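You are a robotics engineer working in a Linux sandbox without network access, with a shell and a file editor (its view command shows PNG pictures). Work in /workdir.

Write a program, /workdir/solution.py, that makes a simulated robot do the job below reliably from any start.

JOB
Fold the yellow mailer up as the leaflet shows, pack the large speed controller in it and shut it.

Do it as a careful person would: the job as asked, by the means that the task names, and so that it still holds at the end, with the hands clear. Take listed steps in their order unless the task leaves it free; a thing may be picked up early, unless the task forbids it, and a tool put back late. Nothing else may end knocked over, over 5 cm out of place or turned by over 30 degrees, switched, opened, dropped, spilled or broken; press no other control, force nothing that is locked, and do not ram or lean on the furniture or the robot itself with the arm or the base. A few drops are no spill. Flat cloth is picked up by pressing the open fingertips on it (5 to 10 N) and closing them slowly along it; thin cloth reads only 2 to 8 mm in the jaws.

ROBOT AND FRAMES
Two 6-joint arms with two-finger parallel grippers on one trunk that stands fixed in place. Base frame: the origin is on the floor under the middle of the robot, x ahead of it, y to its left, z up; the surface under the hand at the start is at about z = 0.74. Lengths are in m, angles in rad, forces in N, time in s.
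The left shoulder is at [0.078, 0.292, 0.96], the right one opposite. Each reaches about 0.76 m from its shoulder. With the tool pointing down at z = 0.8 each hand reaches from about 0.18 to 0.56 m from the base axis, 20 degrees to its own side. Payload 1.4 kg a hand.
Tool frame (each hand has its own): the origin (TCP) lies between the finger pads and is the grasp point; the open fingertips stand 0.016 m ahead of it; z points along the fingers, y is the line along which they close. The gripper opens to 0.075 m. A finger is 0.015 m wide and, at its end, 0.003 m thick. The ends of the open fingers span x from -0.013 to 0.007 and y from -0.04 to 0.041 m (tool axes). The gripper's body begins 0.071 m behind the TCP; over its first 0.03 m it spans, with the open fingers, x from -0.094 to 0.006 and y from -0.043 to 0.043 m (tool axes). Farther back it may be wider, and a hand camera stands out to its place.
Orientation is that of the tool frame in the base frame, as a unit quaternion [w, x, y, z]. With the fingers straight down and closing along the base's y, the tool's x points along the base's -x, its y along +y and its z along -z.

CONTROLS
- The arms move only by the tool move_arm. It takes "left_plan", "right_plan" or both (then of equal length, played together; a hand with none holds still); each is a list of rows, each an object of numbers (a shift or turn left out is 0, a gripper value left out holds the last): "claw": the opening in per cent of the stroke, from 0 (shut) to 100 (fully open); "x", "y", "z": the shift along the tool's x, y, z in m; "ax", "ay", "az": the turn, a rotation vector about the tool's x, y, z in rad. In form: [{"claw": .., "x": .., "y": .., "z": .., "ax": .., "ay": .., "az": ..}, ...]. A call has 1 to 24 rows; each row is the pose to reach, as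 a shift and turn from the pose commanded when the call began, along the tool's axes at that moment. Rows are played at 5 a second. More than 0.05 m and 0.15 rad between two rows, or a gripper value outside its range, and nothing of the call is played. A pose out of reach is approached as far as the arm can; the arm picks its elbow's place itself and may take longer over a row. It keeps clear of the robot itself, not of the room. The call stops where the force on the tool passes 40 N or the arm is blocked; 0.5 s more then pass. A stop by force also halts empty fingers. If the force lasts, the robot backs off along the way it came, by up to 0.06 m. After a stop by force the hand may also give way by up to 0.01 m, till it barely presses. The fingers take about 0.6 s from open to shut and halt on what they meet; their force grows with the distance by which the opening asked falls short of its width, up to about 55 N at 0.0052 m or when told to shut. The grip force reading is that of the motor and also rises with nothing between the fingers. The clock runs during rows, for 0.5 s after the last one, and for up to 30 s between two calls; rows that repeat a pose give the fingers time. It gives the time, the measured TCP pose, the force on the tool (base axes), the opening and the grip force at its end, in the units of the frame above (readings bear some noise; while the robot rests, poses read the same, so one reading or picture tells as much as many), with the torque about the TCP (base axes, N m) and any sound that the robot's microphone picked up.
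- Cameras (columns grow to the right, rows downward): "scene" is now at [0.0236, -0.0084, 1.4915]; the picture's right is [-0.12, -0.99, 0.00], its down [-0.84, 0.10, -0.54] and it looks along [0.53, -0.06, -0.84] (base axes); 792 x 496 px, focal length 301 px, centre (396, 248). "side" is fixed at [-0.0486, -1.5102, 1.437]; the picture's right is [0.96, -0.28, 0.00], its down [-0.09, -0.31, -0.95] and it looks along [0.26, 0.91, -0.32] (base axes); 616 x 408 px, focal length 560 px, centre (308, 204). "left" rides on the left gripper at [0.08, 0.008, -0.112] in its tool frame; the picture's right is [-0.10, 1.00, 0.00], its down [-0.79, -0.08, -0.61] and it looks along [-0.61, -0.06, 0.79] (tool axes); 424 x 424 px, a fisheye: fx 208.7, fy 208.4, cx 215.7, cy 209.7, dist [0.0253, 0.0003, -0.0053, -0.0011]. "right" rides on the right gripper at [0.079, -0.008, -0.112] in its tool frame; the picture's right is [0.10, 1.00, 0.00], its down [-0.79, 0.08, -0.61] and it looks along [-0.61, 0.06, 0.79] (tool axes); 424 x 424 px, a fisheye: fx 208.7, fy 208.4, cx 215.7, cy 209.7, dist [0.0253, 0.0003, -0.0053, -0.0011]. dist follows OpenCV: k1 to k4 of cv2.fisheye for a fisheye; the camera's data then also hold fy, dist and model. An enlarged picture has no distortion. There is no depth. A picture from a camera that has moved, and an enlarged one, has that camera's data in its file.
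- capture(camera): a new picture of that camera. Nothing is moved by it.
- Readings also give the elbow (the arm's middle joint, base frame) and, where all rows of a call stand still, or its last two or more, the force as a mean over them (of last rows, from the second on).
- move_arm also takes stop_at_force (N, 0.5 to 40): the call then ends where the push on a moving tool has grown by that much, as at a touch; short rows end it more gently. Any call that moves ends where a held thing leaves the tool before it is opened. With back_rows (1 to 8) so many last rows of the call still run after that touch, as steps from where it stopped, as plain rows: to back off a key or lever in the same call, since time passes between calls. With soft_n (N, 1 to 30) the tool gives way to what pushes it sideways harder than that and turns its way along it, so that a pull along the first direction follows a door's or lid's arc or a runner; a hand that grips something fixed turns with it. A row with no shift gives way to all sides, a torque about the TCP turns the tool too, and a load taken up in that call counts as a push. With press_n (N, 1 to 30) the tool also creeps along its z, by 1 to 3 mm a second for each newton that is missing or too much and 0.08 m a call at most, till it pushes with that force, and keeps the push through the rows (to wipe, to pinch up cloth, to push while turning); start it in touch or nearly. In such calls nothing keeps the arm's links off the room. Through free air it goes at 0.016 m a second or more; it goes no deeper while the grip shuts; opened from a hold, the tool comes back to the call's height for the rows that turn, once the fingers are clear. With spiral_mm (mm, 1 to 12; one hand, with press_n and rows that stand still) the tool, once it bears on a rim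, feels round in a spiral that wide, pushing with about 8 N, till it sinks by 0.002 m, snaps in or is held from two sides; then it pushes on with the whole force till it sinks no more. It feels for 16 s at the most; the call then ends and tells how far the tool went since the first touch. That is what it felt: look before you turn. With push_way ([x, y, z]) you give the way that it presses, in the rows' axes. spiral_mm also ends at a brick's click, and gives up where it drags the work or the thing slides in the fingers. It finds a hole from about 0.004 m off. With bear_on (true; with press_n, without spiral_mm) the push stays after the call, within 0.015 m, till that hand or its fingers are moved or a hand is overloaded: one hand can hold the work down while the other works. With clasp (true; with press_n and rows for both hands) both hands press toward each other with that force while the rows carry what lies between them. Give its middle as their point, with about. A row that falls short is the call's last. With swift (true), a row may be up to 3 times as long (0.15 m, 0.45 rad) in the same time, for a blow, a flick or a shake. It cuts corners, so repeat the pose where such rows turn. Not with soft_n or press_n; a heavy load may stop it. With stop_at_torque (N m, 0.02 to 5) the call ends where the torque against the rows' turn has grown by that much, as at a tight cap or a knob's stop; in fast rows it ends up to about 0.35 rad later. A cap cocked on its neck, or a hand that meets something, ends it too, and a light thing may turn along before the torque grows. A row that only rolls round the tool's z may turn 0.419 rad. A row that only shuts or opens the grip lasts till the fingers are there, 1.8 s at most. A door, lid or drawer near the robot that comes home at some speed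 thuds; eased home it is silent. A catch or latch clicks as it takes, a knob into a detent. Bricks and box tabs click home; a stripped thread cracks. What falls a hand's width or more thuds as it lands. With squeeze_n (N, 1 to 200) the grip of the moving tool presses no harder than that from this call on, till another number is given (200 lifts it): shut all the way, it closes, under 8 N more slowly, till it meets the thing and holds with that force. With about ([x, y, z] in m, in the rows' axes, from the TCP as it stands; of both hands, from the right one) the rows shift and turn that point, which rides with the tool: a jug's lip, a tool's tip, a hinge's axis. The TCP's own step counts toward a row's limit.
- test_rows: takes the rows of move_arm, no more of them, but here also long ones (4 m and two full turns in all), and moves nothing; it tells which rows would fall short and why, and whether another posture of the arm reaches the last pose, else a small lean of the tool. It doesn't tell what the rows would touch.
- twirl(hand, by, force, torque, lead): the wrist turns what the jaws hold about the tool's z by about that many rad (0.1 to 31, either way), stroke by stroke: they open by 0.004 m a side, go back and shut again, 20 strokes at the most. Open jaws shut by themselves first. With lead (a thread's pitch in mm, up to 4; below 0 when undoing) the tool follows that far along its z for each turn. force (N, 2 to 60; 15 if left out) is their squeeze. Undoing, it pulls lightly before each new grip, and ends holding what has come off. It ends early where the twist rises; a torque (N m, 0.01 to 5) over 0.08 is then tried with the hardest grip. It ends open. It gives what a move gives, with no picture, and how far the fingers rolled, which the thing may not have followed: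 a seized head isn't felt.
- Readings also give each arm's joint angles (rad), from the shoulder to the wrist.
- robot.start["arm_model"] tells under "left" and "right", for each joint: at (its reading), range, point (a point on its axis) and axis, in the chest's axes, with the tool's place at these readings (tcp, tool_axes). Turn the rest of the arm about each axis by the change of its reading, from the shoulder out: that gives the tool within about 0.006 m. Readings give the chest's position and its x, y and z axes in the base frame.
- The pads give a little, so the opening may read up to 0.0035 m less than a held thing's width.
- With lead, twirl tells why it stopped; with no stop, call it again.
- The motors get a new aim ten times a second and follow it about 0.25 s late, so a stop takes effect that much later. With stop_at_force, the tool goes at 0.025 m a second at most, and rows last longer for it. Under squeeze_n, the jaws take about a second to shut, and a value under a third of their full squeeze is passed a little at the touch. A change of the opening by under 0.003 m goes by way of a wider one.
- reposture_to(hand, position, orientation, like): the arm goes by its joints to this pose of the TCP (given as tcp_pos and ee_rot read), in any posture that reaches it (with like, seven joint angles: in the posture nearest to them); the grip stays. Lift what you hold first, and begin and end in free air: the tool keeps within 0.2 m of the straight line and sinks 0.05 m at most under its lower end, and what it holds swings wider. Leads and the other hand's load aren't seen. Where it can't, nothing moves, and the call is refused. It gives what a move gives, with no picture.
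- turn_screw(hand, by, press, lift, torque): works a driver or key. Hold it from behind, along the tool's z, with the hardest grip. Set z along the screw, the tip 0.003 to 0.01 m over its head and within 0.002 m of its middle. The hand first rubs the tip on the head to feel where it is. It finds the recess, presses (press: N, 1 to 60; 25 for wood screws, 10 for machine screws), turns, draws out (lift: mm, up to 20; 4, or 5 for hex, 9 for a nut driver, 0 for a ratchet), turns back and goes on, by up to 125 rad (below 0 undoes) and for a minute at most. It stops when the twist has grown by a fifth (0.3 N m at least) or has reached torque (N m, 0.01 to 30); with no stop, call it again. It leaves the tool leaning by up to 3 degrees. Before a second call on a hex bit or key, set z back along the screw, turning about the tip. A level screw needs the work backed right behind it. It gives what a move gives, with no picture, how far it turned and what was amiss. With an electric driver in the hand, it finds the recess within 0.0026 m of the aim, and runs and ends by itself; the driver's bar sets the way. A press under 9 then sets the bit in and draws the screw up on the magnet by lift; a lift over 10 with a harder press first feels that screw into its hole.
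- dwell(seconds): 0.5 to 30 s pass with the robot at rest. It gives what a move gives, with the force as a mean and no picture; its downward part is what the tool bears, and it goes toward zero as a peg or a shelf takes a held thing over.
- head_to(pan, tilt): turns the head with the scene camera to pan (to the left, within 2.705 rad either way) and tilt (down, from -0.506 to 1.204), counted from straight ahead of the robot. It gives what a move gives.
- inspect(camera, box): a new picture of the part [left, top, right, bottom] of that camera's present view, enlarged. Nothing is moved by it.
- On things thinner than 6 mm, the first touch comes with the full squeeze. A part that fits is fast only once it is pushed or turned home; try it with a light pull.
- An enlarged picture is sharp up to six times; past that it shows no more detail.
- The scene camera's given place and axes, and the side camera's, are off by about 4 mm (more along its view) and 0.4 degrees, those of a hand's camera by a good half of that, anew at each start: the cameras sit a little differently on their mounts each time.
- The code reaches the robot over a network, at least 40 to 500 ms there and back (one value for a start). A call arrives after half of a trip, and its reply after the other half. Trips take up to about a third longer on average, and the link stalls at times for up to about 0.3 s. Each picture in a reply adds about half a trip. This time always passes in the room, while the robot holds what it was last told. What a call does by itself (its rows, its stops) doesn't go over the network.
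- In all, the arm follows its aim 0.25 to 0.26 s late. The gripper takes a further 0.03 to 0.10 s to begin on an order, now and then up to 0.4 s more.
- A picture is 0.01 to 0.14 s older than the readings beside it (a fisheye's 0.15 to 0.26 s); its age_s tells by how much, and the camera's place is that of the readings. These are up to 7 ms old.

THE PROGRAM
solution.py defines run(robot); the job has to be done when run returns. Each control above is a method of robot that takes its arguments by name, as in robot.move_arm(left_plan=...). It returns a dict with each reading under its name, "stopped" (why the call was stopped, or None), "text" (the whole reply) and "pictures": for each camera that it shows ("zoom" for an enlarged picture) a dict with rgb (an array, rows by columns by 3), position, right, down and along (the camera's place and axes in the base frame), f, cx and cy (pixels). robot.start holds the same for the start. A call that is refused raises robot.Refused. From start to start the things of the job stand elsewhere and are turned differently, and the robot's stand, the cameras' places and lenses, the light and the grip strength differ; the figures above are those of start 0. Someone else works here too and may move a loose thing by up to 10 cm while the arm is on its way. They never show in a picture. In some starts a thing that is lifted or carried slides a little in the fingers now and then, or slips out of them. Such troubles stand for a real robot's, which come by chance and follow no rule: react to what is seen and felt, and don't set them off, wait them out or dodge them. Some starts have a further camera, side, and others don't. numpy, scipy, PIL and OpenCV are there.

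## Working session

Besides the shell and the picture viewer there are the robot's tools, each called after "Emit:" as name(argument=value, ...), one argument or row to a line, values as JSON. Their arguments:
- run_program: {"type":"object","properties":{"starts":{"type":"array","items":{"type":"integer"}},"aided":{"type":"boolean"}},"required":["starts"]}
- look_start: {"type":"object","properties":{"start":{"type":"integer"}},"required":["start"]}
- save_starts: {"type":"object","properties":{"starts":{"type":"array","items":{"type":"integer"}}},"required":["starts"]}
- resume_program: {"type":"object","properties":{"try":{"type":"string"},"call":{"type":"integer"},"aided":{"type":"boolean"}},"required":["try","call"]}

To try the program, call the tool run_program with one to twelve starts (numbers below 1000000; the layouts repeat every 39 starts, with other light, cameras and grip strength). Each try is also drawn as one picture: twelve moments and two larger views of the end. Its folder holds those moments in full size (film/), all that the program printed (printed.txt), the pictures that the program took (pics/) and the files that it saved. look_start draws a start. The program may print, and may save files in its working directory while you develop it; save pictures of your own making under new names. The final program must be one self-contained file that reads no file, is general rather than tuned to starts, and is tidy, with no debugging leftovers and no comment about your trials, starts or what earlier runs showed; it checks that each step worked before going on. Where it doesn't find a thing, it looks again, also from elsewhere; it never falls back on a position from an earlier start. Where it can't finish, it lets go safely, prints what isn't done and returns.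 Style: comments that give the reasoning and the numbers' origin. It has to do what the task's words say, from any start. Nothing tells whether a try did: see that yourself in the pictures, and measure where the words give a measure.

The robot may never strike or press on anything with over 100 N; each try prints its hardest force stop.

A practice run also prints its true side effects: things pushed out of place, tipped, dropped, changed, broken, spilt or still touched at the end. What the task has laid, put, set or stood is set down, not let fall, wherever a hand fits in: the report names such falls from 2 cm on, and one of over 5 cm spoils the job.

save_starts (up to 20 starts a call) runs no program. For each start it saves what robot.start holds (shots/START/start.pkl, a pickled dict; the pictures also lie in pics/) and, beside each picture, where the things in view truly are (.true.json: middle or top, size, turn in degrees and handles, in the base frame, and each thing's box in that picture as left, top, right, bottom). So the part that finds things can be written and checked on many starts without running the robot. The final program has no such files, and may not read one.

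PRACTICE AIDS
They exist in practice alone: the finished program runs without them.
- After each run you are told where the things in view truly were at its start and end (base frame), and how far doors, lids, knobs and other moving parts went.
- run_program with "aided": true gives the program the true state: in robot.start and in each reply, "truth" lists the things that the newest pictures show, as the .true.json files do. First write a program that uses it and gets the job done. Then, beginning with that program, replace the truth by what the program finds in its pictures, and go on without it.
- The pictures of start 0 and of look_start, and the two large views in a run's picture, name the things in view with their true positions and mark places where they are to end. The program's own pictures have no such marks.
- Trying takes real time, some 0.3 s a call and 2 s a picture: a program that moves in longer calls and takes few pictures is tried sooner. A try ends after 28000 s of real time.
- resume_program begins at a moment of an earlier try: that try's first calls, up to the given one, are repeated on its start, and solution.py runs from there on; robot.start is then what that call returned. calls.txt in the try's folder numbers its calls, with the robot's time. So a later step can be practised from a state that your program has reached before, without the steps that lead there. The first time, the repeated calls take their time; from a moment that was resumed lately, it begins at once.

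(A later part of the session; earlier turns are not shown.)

Emit:
run_program(
  starts=[91,95,97,99,61,62,63,64,65,67,68,69],
  aided=true,
)

```text
start 91: the program ran to its end; ended at 1317 s after 564 calls; force stops 0; side effects: none; picture: runs/100_start91/film.png
truly, at the start (base frame, m): yellow mailer middle [0.304, -0.039, 0.741], turned -52.0 degrees; large speed controller middle [0.328, -0.232, 0.758], turned 101.0 degrees; yellow mailer inside top [0.307, -0.037, 0.743], turned -52.0 degrees; yellow mailer left outer wall middle [0.236, 0.047, 0.741], turned to -0.0 degrees (shut 90.0, open 0.0); yellow mailer left back ear middle [0.301, 0.089, 0.741], turned to 0.0 degrees (shut 90.0, open 0.0); yellow mailer left wall top middle [0.217, 0.071, 0.741], turned to -0.0 degrees (shut 90.0, open 0.0); yellow mailer right front ear middle [0.308, -0.167, 0.741], turned to -0.0 degrees (shut 90.0, open 0.0); yellow mailer left inner wall middle [0.199, 0.093, 0.741], turned to -0.0 degrees (shut 90.0, open 0.0); yellow mailer back wall middle [0.365, 0.009, 0.741], turned to -0.0 degrees (shut 90.0, open 0.0); yellow mailer left front ear middle [0.181, -0.007, 0.741], turned to -0.0 degrees (shut 90.0, open 0.0); yellow mailer right inner wall middle [0.409, -0.171, 0.741], turned to -0.0 degrees (shut 90.0, open 0.0); yellow mailer right wall top middle [0.391, -0.149, 0.741], turned to -0.0 degrees (shut 90.0, open 0.0); yellow mailer left lid wing middle [0.369, 0.129, 0.741], turned to 0.0 degrees (shut 90.0, open 0.0); yellow mailer right outer wall middle [0.373, -0.125, 0.741], turned to -0.0 degrees (shut 90.0, open 0.0); yellow mailer front wall middle [0.243, -0.087, 0.741], turned to 0.0 degrees (shut 90.0, open 0.0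); yellow mailer lid middle [0.425, 0.057, 0.741], turned to -0.0 degrees (shut 90.0, open 0.0)
truly, at the end (base frame, m): yellow mailer middle [0.402, 0.065, 0.741], turned -81.0 degrees; large speed controller middle [0.406, 0.063, 0.761], turned 99.0 degrees; yellow mailer inside top [0.406, 0.065, 0.743], turned -81.0 degrees; orange plug middle [0.267, -0.399, 0.746], turned 0.0 degrees; blue plug middle [0.322, -0.399, 0.746], turned 0.0 degrees; red plug middle [0.212, -0.401, 0.746], turned 0.0 degrees; orange lead middle [0.27, -0.515, 0.743]; blue lead middle [0.325, -0.515, 0.743]; red lead middle [0.215, -0.515, 0.743]; yellow mailer left wall top middle [0.389, 0.144, 0.795], turned to 85.5 degrees (shut 90.0, open 0.0); yellow mailer left front ear middle [0.358, 0.139, 0.768], turned to 89.4 degrees (shut 90.0, open 0.0); yellow mailer left outer wall middle [0.388, 0.147, 0.768], turned to 89.5 degrees (shut 90.0, open 0.0); yellow mailer left inner wall middle [0.39, 0.14, 0.769], turned to 93.7 degrees (shut 90.0, open 0.0); yellow mailer left lid wing middle [0.391, 0.134, 0.773], turned to 94.5 degrees (shut 90.0, open 0.0); orange plug middle [0.267, -0.631, 0.746], turned 180.0 degrees; yellow mailer left back ear middle [0.417, 0.148, 0.766], turned to 89.4 degrees (shut 90.0, open 0.0)
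truly, parts that move: yellow mailer left outer wall turns from 90 (shut) to 0 (open) degrees: -0 at the start, -1.4 to 90.4 on the way, 89.5 at the end; yellow mailer left back ear turns from 90 (shut) to 0 (open) degrees: 0 at the start, -25.4 to 152 on the way, 89.4 at the end; yellow mailer left wall top turns from 90 (shut) to 0 (open) degrees: -0 at the start, -3.1 to 98.6 on the way, 85.5 at the end; yellow mailer right front ear turns from 90 (shut) to 0 (open) degrees: -0 at the start, -27.3 to 149.9 on the way, 89.4 at the end; yellow mailer left inner wall turns from 90 (shut) to 0 (open) degrees: -0 at the start, -0 to 110.6 on the way, 93.7 at the end; yellow mailer back wall turns from 90 (shut) to 0 (open) degrees: -0 at the start, -0 to 147.2 on the way, 91.4 at the end; yellow mailer left front ear turns from 90 (shut) to 0 (open) degrees: -0 at the start, -27.3 to 151.5 on the way, 89.4 at the end; yellow mailer right inner wall turns from 90 (shut) to 0 (open) degrees: -0 at the start, -0 to 112.1 on the way, 94.3 at the end

start 95: the program ran to its end; ended at 1093 s after 437 calls; force stops 1, the hardest at 40 N; side effects: none; picture: runs/100_start95/film.png
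truly, at the start (base frame, m): yellow mailer middle [0.384, 0.1, 0.741], turned -49.0 degrees; large speed controller middle [0.225, -0.045, 0.758], turned -85.0 degrees; yellow mailer inside top [0.387, 0.103, 0.743], turned -49.0 degrees; yellow mailer left back ear middle [0.374, 0.228, 0.741], turned to 0.0 degrees (shut 90.0, open 0.0); yellow mailer left lid wing middle [0.441, 0.271, 0.741], turned to 0.0 degrees (shut 90.0, open 0.0); yellow mailer left inner wall middle [0.273, 0.228, 0.741], turned to -0.0 degrees (shut 90.0, open 0.0); yellow mailer left wall top middle [0.292, 0.206, 0.741], turned to -0.0 degrees (shut 90.0, open 0.0); yellow mailer left outer wall middle [0.311, 0.183, 0.741], turned to -0.0 degrees (shut 90.0, open 0.0); yellow mailer back wall middle [0.443, 0.152, 0.741], turned to -0.0 degrees (shut 90.0, open 0.0); yellow mailer lid middle [0.5, 0.202, 0.741], turned to -0.0 degrees (shut 90.0, open 0.0); yellow mailer front wall middle [0.325, 0.049, 0.741], turned to 0.0 degrees (shut 90.0, open 0.0); yellow mailer right front ear middle [0.393, -0.027, 0.741], turned to -0.0 degrees (shut 90.0, open 0.0); yellow mailer left front ear middle [0.259, 0.127, 0.741], turned to -0.0 degrees (shut 90.0, open 0.0); yellow mailer tuck flap middle [0.555, 0.249, 0.741], turned to -0.0 degrees (shut 90.0, open 0.0); yellow mailer right outer wall middle [0.456, 0.017, 0.741], turned to -0.0 degrees (shut 90.0, open 0.0); yellow mailer right lid wing middle [0.561, 0.133, 0.741], turned to 0.0 degrees (shut 90.0, open 0.0)
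truly, at the end (base frame, m): yellow mailer middle [0.412, 0.061, 0.741], turned -85.0 degrees; large speed controller middle [0.582, -0.21, 0.758], turned -170.0 degrees; yellow mailer inside top [0.416, 0.061, 0.743], turned -85.0 degrees; yellow mailer right wall top middle [0.421, -0.055, 0.787], turned to 29.5 degrees (shut 90.0, open 0.0); yellow mailer left inner wall middle [0.398, 0.229, 0.745], turned to 7.5 degrees (shut 90.0, open 0.0); yellow mailer right inner wall middle [0.419, -0.032, 0.801], turned to 73.4 degrees (shut 90.0, open 0.0); yellow mailer left wall top middle [0.401, 0.201, 0.742], turned to -0.7 degrees (shut 90.0, open 0.0); yellow mailer right lid wing middle [0.48, -0.025, 0.845], turned to 1.3 degrees (shut 90.0, open 0.0); yellow mailer right outer wall middle [0.42, -0.038, 0.763], turned to 52.1 degrees (shut 90.0, open 0.0); yellow mailer right front ear middle [0.375, -0.025, 0.774], turned to 81.8 degrees (shut 90.0, open 0.0); yellow mailer left lid wing middle [0.466, 0.157, 0.845], turned to 0.1 degrees (shut 90.0, open 0.0); yellow mailer left front ear middle [0.361, 0.142, 0.774], turned to 77.8 degrees (shut 90.0, open 0.0); yellow mailer left outer wall middle [0.403, 0.171, 0.742], turned to 0.5 degrees (shut 90.0, open 0.0); yellow mailer right back ear middle [0.45, -0.017, 0.769], turned to 86.5 degrees (shut 90.0, open 0.0); yellow mailer left back ear middle [0.437, 0.145, 0.769], turned to 85.4 degrees (shut 90.0, open 0.0); blue plug middle [0.322, -0.348, 0.746], turned 0.0 degrees
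truly, parts that move: yellow mailer left back ear turns from 90 (shut) to 0 (open) degrees: 0 at the start, -27.8 to 151.7 on the way, 85.4 at the end; yellow mailer left lid wing turns from 90 (shut) to 0 (open) degrees: 0 at the start, 0 to 0.1 on the way, 0.1 at the end; yellow mailer left inner wall turns from 90 (shut) to 0 (open) degrees: -0 at the start, -0 to 23.7 on the way, 7.5 at the end; yellow mailer left wall top turns from 90 (shut) to 0 (open) degrees: -0 at the start, -3.1 to 12.1 on the way, -0.7 at the end; yellow mailer left outer wall turns from 90 (shut) to 0 (open) degrees: -0 at the start, -1.5 to 1.5 on the way, 0.5 at the end; yellow mailer back wall turns from 90 (shut) to 0 (open) degrees: -0 at the start, -0 to 147.9 on the way, 84.5 at the end; yellow mailer lid turns from 90 (shut) to 0 (open) degrees: -0 at the start, -1 to 7.7 on the way, -0 at the end; yellow mailer front wall turns from 90 (shut) to 0 (open) degrees: 0 at the start, 0 to 116.4 on the way, 62.3 at the end

start 97: the program ran to its end; ended at 1267 s after 505 calls; force stops 0; side effects: none; picture: runs/100_start97/film.png
truly, at the start (base frame, m): yellow mailer middle [0.351, 0.076, 0.741], turned -109.0 degrees; large speed controller middle [0.353, -0.222, 0.758], turned -41.0 degrees; yellow mailer inside top [0.354, 0.075, 0.743], turned -109.0 degrees; yellow mailer right inner wall middle [0.297, -0.084, 0.741], turned to -0.0 degrees (shut 90.0, open 0.0); yellow mailer front wall middle [0.277, 0.101, 0.741], turned to 0.0 degrees (shut 90.0, open 0.0); yellow mailer right wall top middle [0.306, -0.057, 0.741], turned to -0.0 degrees (shut 90.0, open 0.0); yellow mailer right outer wall middle [0.316, -0.028, 0.741], turned to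 -0.0 degrees (shut 90.0, open 0.0); yellow mailer left front ear middle [0.311, 0.197, 0.741], turned to -0.0 degrees (shut 90.0, open 0.0); yellow mailer left outer wall middle [0.386, 0.18, 0.741], turned to -0.0 degrees (shut 90.0, open 0.0); yellow mailer right back ear middle [0.391, -0.045, 0.741], turned to 0.0 degrees (shut 90.0, open 0.0); yellow mailer left wall top middle [0.395, 0.208, 0.741], turned to -0.0 degrees (shut 90.0, open 0.0); yellow mailer back wall middle [0.425, 0.051, 0.741], turned to -0.0 degrees (shut 90.0, open 0.0); yellow mailer right front ear middle [0.245, 0.003, 0.741], turned to -0.0 degrees (shut 90.0, open 0.0); yellow mailer left back ear middle [0.456, 0.148, 0.741], turned to 0.0 degrees (shut 90.0, open 0.0); yellow mailer left inner wall middle [0.404, 0.236, 0.741], turned to -0.0 degrees (shut 90.0, open 0.0); yellow mailer right lid wing middle [0.469, -0.06, 0.741], turned to 0.0 degrees (shut 90.0, open 0.0)
truly, at the end (base frame, m): yellow mailer middle [0.395, 0.073, 0.741], turned -82.0 degrees; large speed controller middle [0.399, 0.069, 0.761], turned 10.0 degrees; yellow mailer inside top [0.399, 0.074, 0.743], turned -82.0 degrees; red plug middle [0.262, -0.401, 0.746], turned 0.0 degrees; orange plug middle [0.317, -0.399, 0.746], turned 0.0 degrees; blue plug middle [0.372, -0.399, 0.746], turned 0.0 degrees; red lead middle [0.265, -0.515, 0.743]; orange lead middle [0.32, -0.515, 0.743]; blue lead middle [0.375, -0.515, 0.743]; yellow mailer left wall top middle [0.383, 0.153, 0.795], turned to 85.3 degrees (shut 90.0, open 0.0); yellow mailer left front ear middle [0.351, 0.148, 0.769], turned to 89.4 degrees (shut 90.0, open 0.0); yellow mailer left outer wall middle [0.383, 0.156, 0.768], turned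 to 89.5 degrees (shut 90.0, open 0.0); yellow mailer left inner wall middle [0.384, 0.149, 0.769], turned to 93.9 degrees (shut 90.0, open 0.0); yellow mailer left lid wing middle [0.385, 0.143, 0.773], turned to 94.6 degrees (shut 90.0, open 0.0); yellow mailer left back ear middle [0.411, 0.157, 0.766], turned to 89.4 degrees (shut 90.0, open 0.0); red plug middle [0.262, -0.629, 0.746], turned 180.0 degrees
truly, parts that move: yellow mailer right inner wall turns from 90 (shut) to 0 (open) degrees: -0 at the start, -0 to 109.3 on the way, 93.4 at the end; yellow mailer front wall turns from 90 (shut) to 0 (open) degrees: 0 at the start, 0 to 147 on the way, 83.3 at the end; yellow mailer right wall top turns from 90 (shut) to 0 (open) degrees: -0 at the start, -3.3 to 99 on the way, 85.8 at the end; yellow mailer right outer wall turns from 90 (shut) to 0 (open) degrees: -0 at the start, -1.3 to 90.5 on the way, 89.5 at the end; yellow mailer left front ear turns from 90 (shut) to 0 (open) degrees: -0 at the start, -28.4 to 152 on the way, 89.4 at the end; yellow mailer left outer wall turns from 90 (shut) to 0 (open) degrees: -0 at the start, -1.6 to 90.4 on the way, 89.5 at the end; yellow mailer right back ear turns from 90 (shut) to 0 (open) degrees: 0 at the start, -24.5 to 153.7 on the way, 89.4 at the end; yellow mailer left wall top turns from 90 (shut) to 0 (open) degrees: -0 at the start, -3.4 to 98.2 on the way, 85.3 at the end

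start 99: the program ran to its end; ended at 1231 s after 533 calls; force stops 0; side effects: none; picture: runs/100_start99/film.png
truly, at the start (base frame, m): yellow mailer middle [0.463, 0.128, 0.741], turned -42.0 degrees; large speed controller middle [0.537, -0.059, 0.758], turned -162.0 degrees; yellow mailer inside top [0.465, 0.131, 0.743], turned -42.0 degrees; yellow mailer left inner wall middle [0.337, 0.241, 0.741], turned to -0.0 degrees (shut 90.0, open 0.0); red lead middle [0.315, -0.465, 0.743]; yellow mailer left wall top middle [0.359, 0.221, 0.741], turned to -0.0 degrees (shut 90.0, open 0.0); red plug middle [0.312, -0.351, 0.746], turned 0.0 degrees; yellow mailer left outer wall middle [0.381, 0.201, 0.741], turned to -0.0 degrees (shut 90.0, open 0.0); orange lead middle [0.37, -0.465, 0.743]; yellow mailer left back ear middle [0.438, 0.253, 0.741], turned to 0.0 degrees (shut 90.0, open 0.0); orange plug middle [0.367, -0.349, 0.746], turned 0.0 degrees; yellow mailer left front ear middle [0.335, 0.139, 0.741], turned to -0.0 degrees (shut 90.0, open 0.0); blue lead middle [0.425, -0.465, 0.743]; blue plug middle [0.422, -0.349, 0.746], turned 0.0 degrees; red plug middle [0.312, -0.579, 0.746], turned 180.0 degrees; yellow mailer left lid wing middle [0.499, 0.304, 0.741], turned to 0.0 degrees (shut 90.0, open 0.0)
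truly, at the end (base frame, m): yellow mailer middle [0.397, 0.065, 0.741], turned -82.0 degrees; large speed controller middle [0.408, 0.064, 0.761], turned -170.0 degrees; yellow mailer inside top [0.401, 0.066, 0.743], turned -82.0 degrees; red plug middle [0.312, -0.351, 0.746], turned 0.0 degrees; orange plug middle [0.367, -0.349, 0.746], turned 0.0 degrees; red lead middle [0.315, -0.465, 0.743]; orange lead middle [0.37, -0.465, 0.743]; blue plug middle [0.422, -0.349, 0.746], turned 0.0 degrees; blue lead middle [0.425, -0.465, 0.743]; red plug middle [0.312, -0.579, 0.746], turned 180.0 degrees; yellow mailer left wall top middle [0.386, 0.145, 0.795], turned to 85.4 degrees (shut 90.0, open 0.0); orange plug middle [0.367, -0.581, 0.746], turned 180.0 degrees; yellow mailer left front ear middle [0.355, 0.14, 0.768], turned to 89.4 degrees (shut 90.0, open 0.0); yellow mailer left outer wall middle [0.386, 0.148, 0.768], turned to 89.5 degrees (shut 90.0, open 0.0); yellow mailer left inner wall middle [0.387, 0.141, 0.769], turned to 93.8 degrees (shut 90.0, open 0.0); blue plug middle [0.422, -0.581, 0.746], turned 180.0 degrees
truly, parts that move: yellow mailer left inner wall turns from 90 (shut) to 0 (open) degrees: -0 at the start, -0.1 to 112.2 on the way, 93.8 at the end; yellow mailer left wall top turns from 90 (shut) to 0 (open) degrees: -0 at the start, -3.1 to 98.4 on the way, 85.4 at the end; yellow mailer left outer wall turns from 90 (shut) to 0 (open) degrees: -0 at the start, -1.4 to 90.4 on the way, 89.5 at the end; yellow mailer left back ear turns from 90 (shut) to 0 (open) degrees: 0 at the start, -46.4 to 156.8 on the way, 89.4 at the end; yellow mailer left front ear turns from 90 (shut) to 0 (open) degrees: -0 at the start, -34.4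 to 150.9 on the way, 89.4 at the end; yellow mailer left lid wing turns from 90 (shut) to 0 (open) degrees: 0 at the start, 0 to 166.6 on the way, 94.5 at the end; yellow mailer back wall turns from 90 (shut) to 0 (open) degrees: -0 at the start, -0 to 153.3 on the way, 91.4 at the end; yellow mailer front wall turns from 90 (shut) to 0 (open) degrees: 0 at the start, 0 to 148.4 on the way, 84.9 at the end

start 61: the program ran to its end; ended at 974 s after 398 calls; force stops 2, the hardest at 40 N; side effects: none; picture: runs/100_start61/film.png
truly, at the start (base frame, m): yellow mailer middle [0.447, 0.235, 0.741], turned -83.0 degrees; large speed controller middle [0.507, -0.05, 0.758], turned 50.0 degrees; yellow mailer inside top [0.451, 0.236, 0.743], turned -83.0 degrees; red lead middle [0.315, -0.365, 0.743]; orange lead middle [0.37, -0.365, 0.743]; red plug middle [0.312, -0.479, 0.746], turned -180.0 degrees; yellow mailer left front ear middle [0.358, 0.327, 0.741], turned to -0.0 degrees (shut 90.0, open 0.0); yellow mailer front wall middle [0.37, 0.226, 0.741], turned to 0.0 degrees (shut 90.0, open 0.0); orange plug middle [0.367, -0.481, 0.746], turned -180.0 degrees; blue lead middle [0.425, -0.365, 0.743]; red plug middle [0.312, -0.251, 0.746], turned 0.0 degrees; blue plug middle [0.422, -0.481, 0.746], turned -180.0 degrees; orange plug middle [0.367, -0.248, 0.746], turned 0.0 degrees; yellow mailer left outer wall middle [0.433, 0.345, 0.741], turned to -0.0 degrees (shut 90.0, open 0.0); yellow mailer right front ear middle [0.384, 0.124, 0.741], turned to -0.0 degrees (shut 90.0, open 0.0); yellow mailer left wall top middle [0.429, 0.374, 0.741], turned to -0.0 degrees (shut 90.0, open 0.0)
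truly, at the end (base frame, m): yellow mailer middle [0.417, 0.122, 0.741], turned -92.0 degrees; large speed controller middle [0.58, -0.1, 0.758], turned 9.0 degrees; yellow mailer inside top [0.421, 0.122, 0.743], turned -92.0 degrees; yellow mailer left inner wall middle [0.423, 0.29, 0.744], turned to 7.5 degrees (shut 90.0, open 0.0); yellow mailer left wall top middle [0.422, 0.261, 0.742], turned to -1.0 degrees (shut 90.0, open 0.0); yellow mailer right wall top middle [0.413, 0.004, 0.786], turned to 2.0 degrees (shut 90.0, open 0.0); yellow mailer right inner wall middle [0.413, 0.017, 0.81], turned to 71.1 degrees (shut 90.0, open 0.0); yellow mailer left lid wing middle [0.478, 0.211, 0.845], turned to 0.1 degrees (shut 90.0, open 0.0); yellow mailer left front ear middle [0.375, 0.208, 0.774], turned to 78.6 degrees (shut 90.0, open 0.0); orange plug middle [0.367, -0.248, 0.746], turned 0.0 degrees; blue plug middle [0.422, -0.248, 0.746], turned 0.0 degrees; yellow mailer left outer wall middle [0.421, 0.232, 0.742], turned to 0.1 degrees (shut 90.0, open 0.0); red plug middle [0.312, -0.251, 0.746], turned 0.0 degrees; yellow mailer right lid wing middle [0.471, 0.029, 0.845], turned to 1.2 degrees (shut 90.0, open 0.0); yellow mailer right outer wall middle [0.413, 0.022, 0.763], turned to 52.3 degrees (shut 90.0, open 0.0); yellow mailer left back ear middle [0.451, 0.201, 0.768], turned to 87.2 degrees (shut 90.0, open 0.0)
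truly, parts that move: yellow mailer left front ear turns from 90 (shut) to 0 (open) degrees: -0 at the start, -0 to 139.5 on the way, 78.6 at the end; yellow mailer front wall turns from 90 (shut) to 0 (open) degrees: 0 at the start, 0 to 114.2 on the way, 60.3 at the end; yellow mailer left outer wall turns from 90 (shut) to 0 (open) degrees: -0 at the start, -1.5 to 1.1 on the way, 0.1 at the end; yellow mailer right front ear turns from 90 (shut) to 0 (open) degrees: -0 at the start, -0 to 140.1 on the way, 79.2 at the end; yellow mailer left wall top turns from 90 (shut) to 0 (open) degrees: -0 at the start, -3.3 to 6.2 on the way, -1 at the end; yellow mailer left inner wall turns from 90 (shut) to 0 (open) degrees: -0 at the start, -0.1 to 28.8 on the way, 7.5 at the end; yellow mailer back wall turns from 90 (shut) to 0 (open) degrees: -0 at the start, -0 to 152.6 on the way, 86.3 at the end; yellow mailer right outer wall turns from 90 (shut) to 0 (open) degrees: -0 at the start, -1.1 to 91.7 on the way, 52.3 at the end

start 62: the program ran to its end; ended at 1305 s after 570 calls; force stops 1, the hardest at 40 N; side effects: none; picture: runs/100_start62/film.png
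truly, at the start (base frame, m): yellow mailer middle [0.326, 0.329, 0.741], turned -105.0 degrees; large speed controller middle [0.286, -0.036, 0.758], turned -164.0 degrees; yellow mailer inside top [0.33, 0.328, 0.743], turned -105.0 degrees; yellow mailer right inner wall middle [0.281, 0.166, 0.741], turned to -0.0 degrees (shut 90.0, open 0.0); yellow mailer right wall top middle [0.289, 0.194, 0.741], turned to -0.0 degrees (shut 90.0, open 0.0); yellow mailer right front ear middle [0.225, 0.251, 0.741], turned to -0.0 degrees (shut 90.0, open 0.0); yellow mailer right outer wall middle [0.297, 0.223, 0.741], turned to -0.0 degrees (shut 90.0, open 0.0); yellow mailer front wall middle [0.251, 0.349, 0.741], turned to 0.0 degrees (shut 90.0, open 0.0); yellow mailer right back ear middle [0.373, 0.21, 0.741], turned to 0.0 degrees (shut 90.0, open 0.0); yellow mailer back wall middle [0.401, 0.308, 0.741], turned to -0.0 degrees (shut 90.0, open 0.0); orange plug middle [0.267, -0.198, 0.746], turned 0.0 degrees; red plug middle [0.212, -0.201, 0.746], turned 0.0 degrees; blue plug middle [0.322, -0.198, 0.746], turned 0.0 degrees; yellow mailer left front ear middle [0.279, 0.448, 0.741], turned to -0.0 degrees (shut 90.0, open 0.0); yellow mailer left outer wall middle [0.355, 0.435, 0.741], turned to -0.0 degrees (shut 90.0, open 0.0); yellow mailer left back ear middle [0.427, 0.407, 0.741], turned to 0.0 degrees (shut 90.0, open 0.0)
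truly, at the end (base frame, m): yellow mailer middle [0.392, 0.063, 0.741], turned -84.0 degrees; large speed controller middle [0.396, 0.061, 0.761], turned 97.0 degrees; yellow mailer inside top [0.396, 0.063, 0.743], turned -84.0 degrees; orange plug middle [0.267, -0.431, 0.746], turned -180.0 degrees; blue plug middle [0.322, -0.431, 0.746], turned -180.0 degrees; orange lead middle [0.27, -0.315, 0.743]; red plug middle [0.212, -0.429, 0.746], turned -180.0 degrees; blue lead middle [0.325, -0.315, 0.743]; red lead middle [0.215, -0.315, 0.743]; orange plug middle [0.267, -0.198, 0.746], turned 0.0 degrees; blue plug middle [0.322, -0.198, 0.746], turned 0.0 degrees; red plug middle [0.212, -0.201, 0.746], turned 0.0 degrees; yellow mailer left wall top middle [0.384, 0.142, 0.795], turned to 85.4 degrees (shut 90.0, open 0.0); yellow mailer left front ear middle [0.355, 0.139, 0.767], turned to 89.4 degrees (shut 90.0, open 0.0); yellow mailer left outer wall middle [0.384, 0.146, 0.768], turned to 89.5 degrees (shut 90.0, open 0.0); yellow mailer left inner wall middle [0.385, 0.139, 0.769], turned to 93.8 degrees (shut 90.0, open 0.0)
truly, parts that move: yellow mailer right inner wall turns from 90 (shut) to 0 (open) degrees: -0 at the start, -0 to 111.6 on the way, 94.1 at the end; yellow mailer right wall top turns from 90 (shut) to 0 (open) degrees: -0 at the start, -3.3 to 98 on the way, 85.1 at the end; yellow mailer right front ear turns from 90 (shut) to 0 (open) degrees: -0 at the start, -28.7 to 147.7 on the way, 89.4 at the end; yellow mailer right outer wall turns from 90 (shut) to 0 (open) degrees: -0 at the start, -1.4 to 90.5 on the way, 89.5 at the end; yellow mailer front wall turns from 90 (shut) to 0 (open) degrees: 0 at the start, 0 to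 147.1 on the way, 88.9 at the end; yellow mailer right back ear turns from 90 (shut) to 0 (open) degrees: 0 at the start, -26.3 to 152.6 on the way, 89.4 at the end; yellow mailer back wall turns from 90 (shut) to 0 (open) degrees: -0 at the start, -0 to 147.5 on the way, 91.4 at the end; yellow mailer left front ear turns from 90 (shut) to 0 (open) degrees: -0 at the start, -28.7 to 149.2 on the way, 89.4 at the end

start 63: the program ran to its end; ended at 1081 s after 429 calls; force stops 0; side effects: none; picture: runs/100_start63/film.png
truly, at the start (base frame, m): yellow mailer middle [0.271, 0.124, 0.741], turned -72.0 degrees; large speed controller middle [0.337, -0.135, 0.758], turned -155.0 degrees; yellow mailer inside top [0.275, 0.125, 0.743], turned -72.0 degrees; yellow mailer right inner wall middle [0.324, -0.036, 0.741], turned to -0.0 degrees (shut 90.0, open 0.0); yellow mailer right wall top middle [0.315, -0.009, 0.741], turned to -0.0 degrees (shut 90.0, open 0.0); yellow mailer right outer wall middle [0.306, 0.019, 0.741], turned to -0.0 degrees (shut 90.0, open 0.0); yellow mailer right front ear middle [0.231, 0.003, 0.741], turned to -0.0 degrees (shut 90.0, open 0.0); yellow mailer right back ear middle [0.376, 0.051, 0.741], turned to 0.0 degrees (shut 90.0, open 0.0); yellow mailer left back ear middle [0.312, 0.245, 0.741], turned to 0.0 degrees (shut 90.0, open 0.0); yellow mailer left lid wing middle [0.39, 0.259, 0.741], turned to 0.0 degrees (shut 90.0, open 0.0); yellow mailer left outer wall middle [0.236, 0.228, 0.741], turned to -0.0 degrees (shut 90.0, open 0.0); yellow mailer back wall middle [0.345, 0.148, 0.741], turned to -0.0 degrees (shut 90.0, open 0.0); yellow mailer left wall top middle [0.227, 0.257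, 0.741], turned to -0.0 degrees (shut 90.0, open 0.0); yellow mailer lid middle [0.418, 0.172, 0.741], turned to -0.0 degrees (shut 90.0, open 0.0); yellow mailer left inner wall middle [0.218, 0.284, 0.741], turned to -0.0 degrees (shut 90.0, open 0.0); blue plug middle [0.322, -0.299, 0.746], turned 0.0 degrees
truly, at the end (base frame, m): yellow mailer middle [0.41, 0.047, 0.741], turned -83.0 degrees; large speed controller middle [0.582, -0.141, 0.758], turned -171.0 degrees; yellow mailer inside top [0.414, 0.047, 0.743], turned -83.0 degrees; yellow mailer left inner wall middle [0.388, 0.214, 0.745], turned to 7.5 degrees (shut 90.0, open 0.0); yellow mailer right wall top middle [0.425, -0.068, 0.787], turned to 49.8 degrees (shut 90.0, open 0.0); yellow mailer right inner wall middle [0.422, -0.042, 0.795], turned to 66.0 degrees (shut 90.0, open 0.0); yellow mailer left wall top middle [0.392, 0.185, 0.742], turned to -0.8 degrees (shut 90.0, open 0.0); yellow mailer right outer wall middle [0.423, -0.052, 0.763], turned to 52.0 degrees (shut 90.0, open 0.0); blue plug middle [0.322, -0.299, 0.746], turned 0.0 degrees; yellow mailer left lid wing middle [0.463, 0.145, 0.844], turned to 0.4 degrees (shut 90.0, open 0.0); yellow mailer right lid wing middle [0.487, -0.035, 0.844], turned to 1.4 degrees (shut 90.0, open 0.0); yellow mailer right front ear middle [0.389, -0.039, 0.769], turned to 85.8 degrees (shut 90.0, open 0.0); yellow mailer left outer wall middle [0.396, 0.156, 0.742], turned to 0.1 degrees (shut 90.0, open 0.0); yellow mailer left front ear middle [0.367, 0.125, 0.769], turned to 82.3 degrees (shut 90.0, open 0.0); yellow mailer right back ear middle [0.453, -0.03, 0.77], turned to 85.5 degrees (shut 90.0, open 0.0); yellow mailer left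 back ear middle [0.432, 0.132, 0.77], turned to 85.6 degrees (shut 90.0, open 0.0)
truly, parts that move: yellow mailer right inner wall turns from 90 (shut) to 0 (open) degrees: -0 at the start, -0 to 112.5 on the way, 66 at the end; yellow mailer right wall top turns from 90 (shut) to 0 (open) degrees: -0 at the start, -3.5 to 88.8 on the way, 49.8 at the end; yellow mailer right outer wall turns from 90 (shut) to 0 (open) degrees: -0 at the start, -1.4 to 90.4 on the way, 52 at the end; yellow mailer right front ear turns from 90 (shut) to 0 (open) degrees: -0 at the start, -27.9 to 151.6 on the way, 85.8 at the end; yellow mailer right back ear turns from 90 (shut) to 0 (open) degrees: 0 at the start, -9 to 150.5 on the way, 85.5 at the end; yellow mailer left back ear turns from 90 (shut) to 0 (open) degrees: 0 at the start, -9 to 152.3 on the way, 85.6 at the end; yellow mailer left lid wing turns from 90 (shut) to 0 (open) degrees: 0 at the start, 0 to 4.9 on the way, 0.4 at the end; yellow mailer left outer wall turns from 90 (shut) to 0 (open) degrees: -0 at the start, -1.5 to 0.9 on the way, 0.1 at the end

start 64: the program ran to its end; ended at 1190 s after 513 calls; force stops 0; side effects: none; picture: runs/100_start64/film.png
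truly, at the start (base frame, m): yellow mailer middle [0.374, 0.222, 0.741], turned -115.0 degrees; large speed controller middle [0.449, -0.075, 0.758], turned 34.0 degrees; yellow mailer inside top [0.378, 0.22, 0.743], turned -115.0 degrees; red lead middle [0.315, -0.365, 0.743]; yellow mailer front wall middle [0.304, 0.254, 0.741], turned to 0.0 degrees (shut 90.0, open 0.0); orange lead middle [0.37, -0.365, 0.743]; red plug middle [0.312, -0.479, 0.746], turned 180.0 degrees; yellow mailer left front ear middle [0.348, 0.347, 0.741], turned to -0.0 degrees (shut 90.0, open 0.0); yellow mailer right front ear middle [0.262, 0.161, 0.741], turned to -0.0 degrees (shut 90.0, open 0.0); orange plug middle [0.367, -0.481, 0.746], turned 180.0 degrees; blue lead middle [0.425, -0.365, 0.743]; red plug middle [0.312, -0.251, 0.746], turned 0.0 degrees; yellow mailer left outer wall middle [0.421, 0.321, 0.741], turned to -0.0 degrees (shut 90.0, open 0.0); orange plug middle [0.367, -0.249, 0.746], turned 0.0 degrees; yellow mailer right outer wall middle [0.328, 0.122, 0.741], turned to -0.0 degrees (shut 90.0, open 0.0); blue plug middle [0.422, -0.481, 0.746], turned 180.0 degrees
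truly, at the end (base frame, m): yellow mailer middle [0.402, 0.066, 0.741], turned -84.0 degrees; large speed controller middle [0.404, 0.063, 0.761], turned 6.0 degrees; yellow mailer inside top [0.405, 0.066, 0.743], turned -84.0 degrees; red lead middle [0.315, -0.365, 0.743]; orange lead middle [0.37, -0.365, 0.743]; red plug middle [0.312, -0.479, 0.746], turned 180.0 degrees; red plug middle [0.312, -0.251, 0.746], turned 0.0 degrees; orange plug middle [0.367, -0.481, 0.746], turned 180.0 degrees; blue lead middle [0.425, -0.365, 0.743]; orange plug middle [0.367, -0.249, 0.746], turned 0.0 degrees; blue plug middle [0.422, -0.481, 0.746], turned 180.0 degrees; blue plug middle [0.422, -0.249, 0.746], turned 0.0 degrees; yellow mailer left wall top middle [0.393, 0.146, 0.795], turned to 85.4 degrees (shut 90.0, open 0.0); yellow mailer left front ear middle [0.363, 0.142, 0.767], turned to 89.4 degrees (shut 90.0, open 0.0); yellow mailer left outer wall middle [0.392, 0.149, 0.768], turned to 89.5 degrees (shut 90.0, open 0.0); yellow mailer left inner wall middle [0.393, 0.142, 0.769], turned to 93.8 degrees (shut 90.0, open 0.0)
truly, parts that move: yellow mailer front wall turns from 90 (shut) to 0 (open) degrees: 0 at the start, 0 to 147.3 on the way, 89 at the end; yellow mailer left front ear turns from 90 (shut) to 0 (open) degrees: -0 at the start, -29.8 to 149.3 on the way, 89.4 at the end; yellow mailer right front ear turns from 90 (shut) to 0 (open) degrees: -0 at the start, -29.8 to 146.1 on the way, 89.4 at the end; yellow mailer left outer wall turns from 90 (shut) to 0 (open) degrees: -0 at the start, -1.2 to 90.5 on the way, 89.5 at the end; yellow mailer right outer wall turns from 90 (shut) to 0 (open) degrees: -0 at the start, -1.5 to 90.4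 on the way, 89.5 at the end; yellow mailer left wall top turns from 90 (shut) to 0 (open) degrees: -0 at the start, -2.8 to 99.1 on the way, 85.4 at the end; yellow mailer left inner wall turns from 90 (shut) to 0 (open) degrees: -0 at the start, -0.1 to 111.3 on the way, 93.8 at the end; yellow mailer back wall turns from 90 (shut) to 0 (open) degrees: -0 at the start, -0 to 147.9 on the way, 91.4 at the end

start 65: the program ran to its end; ended at 1305 s after 524 calls; force stops 0; side effects: none; picture: runs/100_start65/film.png
truly, at the start (base frame, m): yellow mailer middle [0.267, 0.003, 0.741], turned -97.0 degrees; large speed controller middle [0.489, -0.249, 0.758], turned 83.0 degrees; yellow mailer inside top [0.271, 0.002, 0.743], turned -97.0 degrees; orange plug middle [0.267, -0.631, 0.746], turned 180.0 degrees; blue plug middle [0.322, -0.631, 0.746], turned 180.0 degrees; orange lead middle [0.27, -0.515, 0.743]; red plug middle [0.212, -0.629, 0.746], turned 180.0 degrees; blue lead middle [0.325, -0.515, 0.743]; red lead middle [0.215, -0.515, 0.743]; yellow mailer left outer wall middle [0.28, 0.112, 0.741], turned to -0.0 degrees (shut 90.0, open 0.0); yellow mailer left wall top middle [0.284, 0.142, 0.741], turned to -0.0 degrees (shut 90.0, open 0.0); yellow mailer left front ear middle [0.203, 0.114, 0.741], turned to -0.0 degrees (shut 90.0, open 0.0); yellow mailer left back ear middle [0.355, 0.095, 0.741], turned to 0.0 degrees (shut 90.0, open 0.0); yellow mailer front wall middle [0.19, 0.012, 0.741], turned to 0.0 degrees (shut 90.0, open 0.0); yellow mailer back wall middle [0.345, -0.006, 0.741], turned to -0.0 degrees (shut 90.0, open 0.0); orange plug middle [0.267, -0.399, 0.746], turned 0.0 degrees
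truly, at the end (base frame, m): yellow mailer middle [0.409, 0.072, 0.741], turned -83.0 degrees; large speed controller middle [0.417, 0.073, 0.761], turned 97.0 degrees; yellow mailer inside top [0.413, 0.072, 0.743], turned -83.0 degrees; orange plug middle [0.267, -0.399, 0.746], turned 0.0 degrees; blue plug middle [0.322, -0.399, 0.746], turned 0.0 degrees; red plug middle [0.212, -0.401, 0.746], turned 0.0 degrees; orange lead middle [0.27, -0.515, 0.743]; blue lead middle [0.325, -0.515, 0.743]; red lead middle [0.215, -0.515, 0.743]; yellow mailer left wall top middle [0.399, 0.152, 0.795], turned to 85.3 degrees (shut 90.0, open 0.0); yellow mailer left front ear middle [0.369, 0.148, 0.767], turned to 89.4 degrees (shut 90.0, open 0.0); yellow mailer left outer wall middle [0.399, 0.155, 0.768], turned to 89.5 degrees (shut 90.0, open 0.0); yellow mailer left inner wall middle [0.399, 0.148, 0.769], turned to 93.9 degrees (shut 90.0, open 0.0); yellow mailer left lid wing middle [0.4, 0.142, 0.773], turned to 94.3 degrees (shut 90.0, open 0.0); yellow mailer left back ear middle [0.427, 0.155, 0.766], turned to 89.4 degrees (shut 90.0, open 0.0); orange plug middle [0.267, -0.631, 0.746], turned 180.0 degrees
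truly, parts that move: yellow mailer left outer wall turns from 90 (shut) to 0 (open) degrees: -0 at the start, -1.5 to 90.4 on the way, 89.5 at the end; yellow mailer left wall top turns from 90 (shut) to 0 (open) degrees: -0 at the start, -3 to 98.4 on the way, 85.3 at the end; yellow mailer left front ear turns from 90 (shut) to 0 (open) degrees: -0 at the start, -21.2 to 151.6 on the way, 89.4 at the end; yellow mailer left back ear turns from 90 (shut) to 0 (open) degrees: 0 at the start, -25.2 to 153 on the way, 89.4 at the end; yellow mailer front wall turns from 90 (shut) to 0 (open) degrees: 0 at the start, 0 to 143.9 on the way, 87.8 at the end; yellow mailer back wall turns from 90 (shut) to 0 (open) degrees: -0 at the start, -0 to 147.1 on the way, 91.4 at the end; yellow mailer left inner wall turns from 90 (shut) to 0 (open) degrees: -0 at the start, -0 to 111.1 on the way, 93.9 at the end; yellow mailer right inner wall turns from 90 (shut) to 0 (open) degrees: -0 at the start, -0 to 112.7 on the way, 94.1 at the end

start 67: the program ran to its end; ended at 1181 s after 481 calls; force stops 0; side effects: none; picture: runs/100_start67/film.png
truly, at the start (base frame, m): yellow mailer middle [0.406, 0.126, 0.741], turned -70.0 degrees; large speed controller middle [0.524, -0.157, 0.758], turned 98.0 degrees; yellow mailer inside top [0.41, 0.128, 0.743], turned -70.0 degrees; blue plug middle [0.372, -0.531, 0.746], turned 180.0 degrees; blue lead middle [0.375, -0.415, 0.743]; orange plug middle [0.317, -0.531, 0.746], turned 180.0 degrees; orange lead middle [0.32, -0.415, 0.743]; red plug middle [0.262, -0.529, 0.746], turned 180.0 degrees; red lead middle [0.265, -0.415, 0.743]; yellow mailer left wall top middle [0.359, 0.258,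 0.741], turned to -0.0 degrees (shut 90.0, open 0.0); yellow mailer left front ear middle [0.3, 0.197, 0.741], turned to -0.0 degrees (shut 90.0, open 0.0); blue plug middle [0.372, -0.299, 0.746], turned 0.0 degrees; yellow mailer left outer wall middle [0.369, 0.23, 0.741], turned to -0.0 degrees (shut 90.0, open 0.0); yellow mailer left inner wall middle [0.349, 0.285, 0.741], turned to -0.0 degrees (shut 90.0, open 0.0); orange plug middle [0.317, -0.299, 0.746], turned 0.0 degrees; red plug middle [0.262, -0.301, 0.746], turned 0.0 degrees
truly, at the end (base frame, m): yellow mailer middle [0.394, 0.061, 0.741], turned -83.0 degrees; large speed controller middle [0.405, 0.055, 0.761], turned 100.0 degrees; yellow mailer inside top [0.397, 0.062, 0.743], turned -83.0 degrees; red lead middle [0.265, -0.415, 0.743]; orange lead middle [0.32, -0.415, 0.743]; red plug middle [0.262, -0.301, 0.746], turned 0.0 degrees; orange plug middle [0.317, -0.299, 0.746], turned 0.0 degrees; blue lead middle [0.375, -0.415, 0.743]; blue plug middle [0.372, -0.299, 0.746], turned 0.0 degrees; red plug middle [0.262, -0.529, 0.746], turned 180.0 degrees; orange plug middle [0.317, -0.531, 0.746], turned 180.0 degrees; blue plug middle [0.372, -0.531, 0.746], turned 180.0 degrees; yellow mailer left wall top middle [0.384, 0.141, 0.795], turned to 85.5 degrees (shut 90.0, open 0.0); yellow mailer left front ear middle [0.354, 0.137, 0.767], turned to 89.4 degrees (shut 90.0, open 0.0); yellow mailer left outer wall middle [0.383, 0.144, 0.768], turned to 89.5 degrees (shut 90.0, open 0.0); yellow mailer left inner wall middle [0.384, 0.137, 0.769], turned to 93.7 degrees (shut 90.0, open 0.0)
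truly, parts that move: yellow mailer left wall top turns from 90 (shut) to 0 (open) degrees: -0 at the start, -2.9 to 98.9 on the way, 85.5 at the end; yellow mailer left front ear turns from 90 (shut) to 0 (open) degrees: -0 at the start, -24.1 to 152.5 on the way, 89.4 at the end; yellow mailer left outer wall turns from 90 (shut) to 0 (open) degrees: -0 at the start, -1.3 to 90.4 on the way, 89.5 at the end; yellow mailer left inner wall turns from 90 (shut) to 0 (open) degrees: -0 at the start, -0.2 to 109.4 on the way, 93.7 at the end; yellow mailer back wall turns from 90 (shut) to 0 (open) degrees: -0 at the start, -0 to 146.4 on the way, 91.4 at the end; yellow mailer right back ear turns from 90 (shut) to 0 (open) degrees: 0 at the start, -23.3 to 154.7 on the way, 89.4 at the end; yellow mailer right outer wall turns from 90 (shut) to 0 (open) degrees: -0 at the start, -1.6 to 90.4 on the way, 89.5 at the end; yellow mailer lid turns from 90 (shut) to 0 (open) degrees: -0 at the start, -4.1 to 91.2 on the way, 91.1 at the end

start 68: the program ran to its end; ended at 1266 s after 533 calls; force stops 0; side effects: none; picture: runs/100_start68/film.png
truly, at the start (base frame, m): yellow mailer middle [0.428, 0.113, 0.741], turned 12.0 degrees; large speed controller middle [0.48, -0.231, 0.758], turned 161.0 degrees; yellow mailer inside top [0.427, 0.117, 0.743], turned 12.0 degrees; yellow mailer left back ear middle [0.312, 0.166, 0.741], turned to 0.0 degrees (shut 90.0, open 0.0); yellow mailer back wall middle [0.411, 0.19, 0.741], turned to -0.0 degrees (shut 90.0, open 0.0); yellow mailer left outer wall middle [0.321, 0.09, 0.741], turned to -0.0 degrees (shut 90.0, open 0.0); yellow mailer left lid wing middle [0.306, 0.245, 0.741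], turned to 0.0 degrees (shut 90.0, open 0.0); yellow mailer left wall top middle [0.291, 0.083, 0.741], turned to -0.0 degrees (shut 90.0, open 0.0); yellow mailer lid middle [0.395, 0.264, 0.741], turned to -0.0 degrees (shut 90.0, open 0.0); yellow mailer left inner wall middle [0.263, 0.077, 0.741], turned to -0.0 degrees (shut 90.0, open 0.0); yellow mailer left front ear middle [0.345, 0.016, 0.741], turned to -0.0 degrees (shut 90.0, open 0.0); yellow mailer front wall middle [0.445, 0.037, 0.741], turned to 0.0 degrees (shut 90.0, open 0.0); yellow mailer right back ear middle [0.511, 0.21, 0.741], turned to 0.0 degrees (shut 90.0, open 0.0); yellow mailer tuck flap middle [0.379, 0.335, 0.741], turned to -0.0 degrees (shut 90.0, open 0.0); yellow mailer right lid wing middle [0.484, 0.284, 0.741], turned to 0.0 degrees (shut 90.0, open 0.0); yellow mailer right outer wall middle [0.535, 0.137, 0.741], turned to -0.0 degrees (shut 90.0, open 0.0)
truly, at the end (base frame, m): yellow mailer middle [0.399, 0.064, 0.741], turned -82.0 degrees; large speed controller middle [0.411, 0.062, 0.761], turned -170.0 degrees; yellow mailer inside top [0.403, 0.065, 0.743], turned -82.0 degrees; red plug middle [0.262, -0.351, 0.746], turned 0.0 degrees; orange plug middle [0.317, -0.348, 0.746], turned 0.0 degrees; red lead middle [0.265, -0.465, 0.743]; orange lead middle [0.32, -0.465, 0.743]; blue plug middle [0.372, -0.348, 0.746], turned 0.0 degrees; blue lead middle [0.375, -0.465, 0.743]; red plug middle [0.262, -0.579, 0.746], turned -180.0 degrees; orange plug middle [0.317, -0.581, 0.746], turned -180.0 degrees; yellow mailer left wall top middle [0.388, 0.144, 0.795], turned to 85.1 degrees (shut 90.0, open 0.0); blue plug middle [0.372, -0.581, 0.746], turned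 -180.0 degrees; yellow mailer left front ear middle [0.359, 0.14, 0.767], turned to 89.4 degrees (shut 90.0, open 0.0); yellow mailer left outer wall middle [0.388, 0.147, 0.768], turned to 89.5 degrees (shut 90.0, open 0.0); yellow mailer left inner wall middle [0.389, 0.14, 0.769], turned to 94.0 degrees (shut 90.0, open 0.0)
truly, parts that move: yellow mailer left back ear turns from 90 (shut) to 0 (open) degrees: 0 at the start, -49.4 to 152.8 on the way, 89.4 at the end; yellow mailer back wall turns from 90 (shut) to 0 (open) degrees: -0 at the start, -0 to 154.1 on the way, 91.4 at the end; yellow mailer left outer wall turns from 90 (shut) to 0 (open) degrees: -0 at the start, -1.4 to 90 on the way, 89.5 at the end; yellow mailer left lid wing turns from 90 (shut) to 0 (open) degrees: 0 at the start, 0 to 164.9 on the way, 93.3 at the end; yellow mailer left wall top turns from 90 (shut) to 0 (open) degrees: -0 at the start, -3.2 to 98.5 on the way, 85.1 at the end; yellow mailer lid turns from 90 (shut) to 0 (open) degrees: -0 at the start, -4.8 to 91.2 on the way, 91.1 at the end; yellow mailer left inner wall turns from 90 (shut) to 0 (open) degrees: -0 at the start, -0 to 111.1 on the way, 94 at the end; yellow mailer left front ear turns from 90 (shut) to 0 (open) degrees: -0 at the start, -33.7 to 152.9 on the way, 89.4 at the end

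start 69: the program ran to its end; ended at 1986 s after 1007 calls; force stops 0; side effects: none; picture: runs/100_start69/film.png
truly, at the start (base frame, m): yellow mailer middle [0.368, 0.076, 0.741], turned -41.0 degrees; large speed controller middle [0.337, -0.236, 0.758], turned 120.0 degrees; yellow mailer inside top [0.371, 0.079, 0.743], turned -41.0 degrees; yellow mailer left back ear middle [0.341, 0.201, 0.741], turned to 0.0 degrees (shut 90.0, open 0.0); yellow mailer back wall middle [0.419, 0.136, 0.741], turned to -0.0 degrees (shut 90.0, open 0.0); yellow mailer left outer wall middle [0.285, 0.148, 0.741], turned to -0.0 degrees (shut 90.0, open 0.0); yellow mailer left wall top middle [0.262, 0.167, 0.741], turned to -0.0 degrees (shut 90.0, open 0.0); yellow mailer left lid wing middle [0.4, 0.253, 0.741], turned to 0.0 degrees (shut 90.0, open 0.0); yellow mailer lid middle [0.469, 0.194, 0.741], turned to -0.0 degrees (shut 90.0, open 0.0); yellow mailer left inner wall middle [0.24, 0.186, 0.741], turned to -0.0 degrees (shut 90.0, open 0.0); yellow mailer left front ear middle [0.241, 0.085, 0.741], turned to -0.0 degrees (shut 90.0, open 0.0); orange lead middle [0.27, -0.465, 0.743]; yellow mailer front wall middle [0.318, 0.017, 0.741], turned to 0.0 degrees (shut 90.0, open 0.0); red lead middle [0.215, -0.465, 0.743]; blue lead middle [0.325, -0.465, 0.743]; yellow mailer right back ear middle [0.496, 0.068, 0.741], turned to 0.0 degrees (shut 90.0, open 0.0)
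truly, at the end (base frame, m): yellow mailer middle [0.368, 0.076, 0.741], turned -41.0 degrees; large speed controller middle [0.491, -0.136, 0.758], turned 100.0 degrees; yellow mailer inside top [0.371, 0.079, 0.743], turned -41.0 degrees; orange plug middle [0.267, -0.348, 0.746], turned 0.0 degrees; blue plug middle [0.322, -0.348, 0.746], turned 0.0 degrees; red plug middle [0.212, -0.351, 0.746], turned 0.0 degrees; orange lead middle [0.27, -0.465, 0.743]; blue lead middle [0.325, -0.465, 0.743]; red lead middle [0.215, -0.465, 0.743]; yellow mailer left lid wing middle [0.4, 0.253, 0.741], turned to 0.0 degrees (shut 90.0, open 0.0); yellow mailer left back ear middle [0.341, 0.201, 0.741], turned to 0.0 degrees (shut 90.0, open 0.0); orange plug middle [0.267, -0.581, 0.746], turned -180.0 degrees; yellow mailer left inner wall middle [0.24, 0.186, 0.741], turned to -0.0 degrees (shut 90.0, open 0.0); blue plug middle [0.322, -0.581, 0.746], turned -180.0 degrees; red plug middle [0.212, -0.579, 0.746], turned -180.0 degrees; yellow mailer left wall top middle [0.262, 0.167, 0.741], turned to -0.0 degrees (shut 90.0, open 0.0)
truly, parts that move: yellow mailer left back ear turns from 90 (shut) to 0 (open) degrees: 0 at the start, 0 to 0 on the way, 0 at the end; yellow mailer back wall turns from 90 (shut) to 0 (open) degrees: -0 at the start, -0 to -0 on the way, -0 at the end; yellow mailer left outer wall turns from 90 (shut) to 0 (open) degrees: -0 at the start, -0 to -0 on the way, -0 at the end; yellow mailer left wall top turns from 90 (shut) to 0 (open) degrees: -0 at the start, -0 to -0 on the way, -0 at the end; yellow mailer left lid wing turns from 90 (shut) to 0 (open) degrees: 0 at the start, 0 to 0 on the way, 0 at the end; yellow mailer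 lid turns from 90 (shut) to 0 (open) degrees: -0 at the start, -0 to -0 on the way, -0 at the end; yellow mailer left inner wall turns from 90 (shut) to 0 (open) degrees: -0 at the start, -0 to -0 on the way, -0 at the end; yellow mailer left front ear turns from 90 (shut) to 0 (open) degrees: -0 at the start, -0 to -0 on the way, -0 at the end
```

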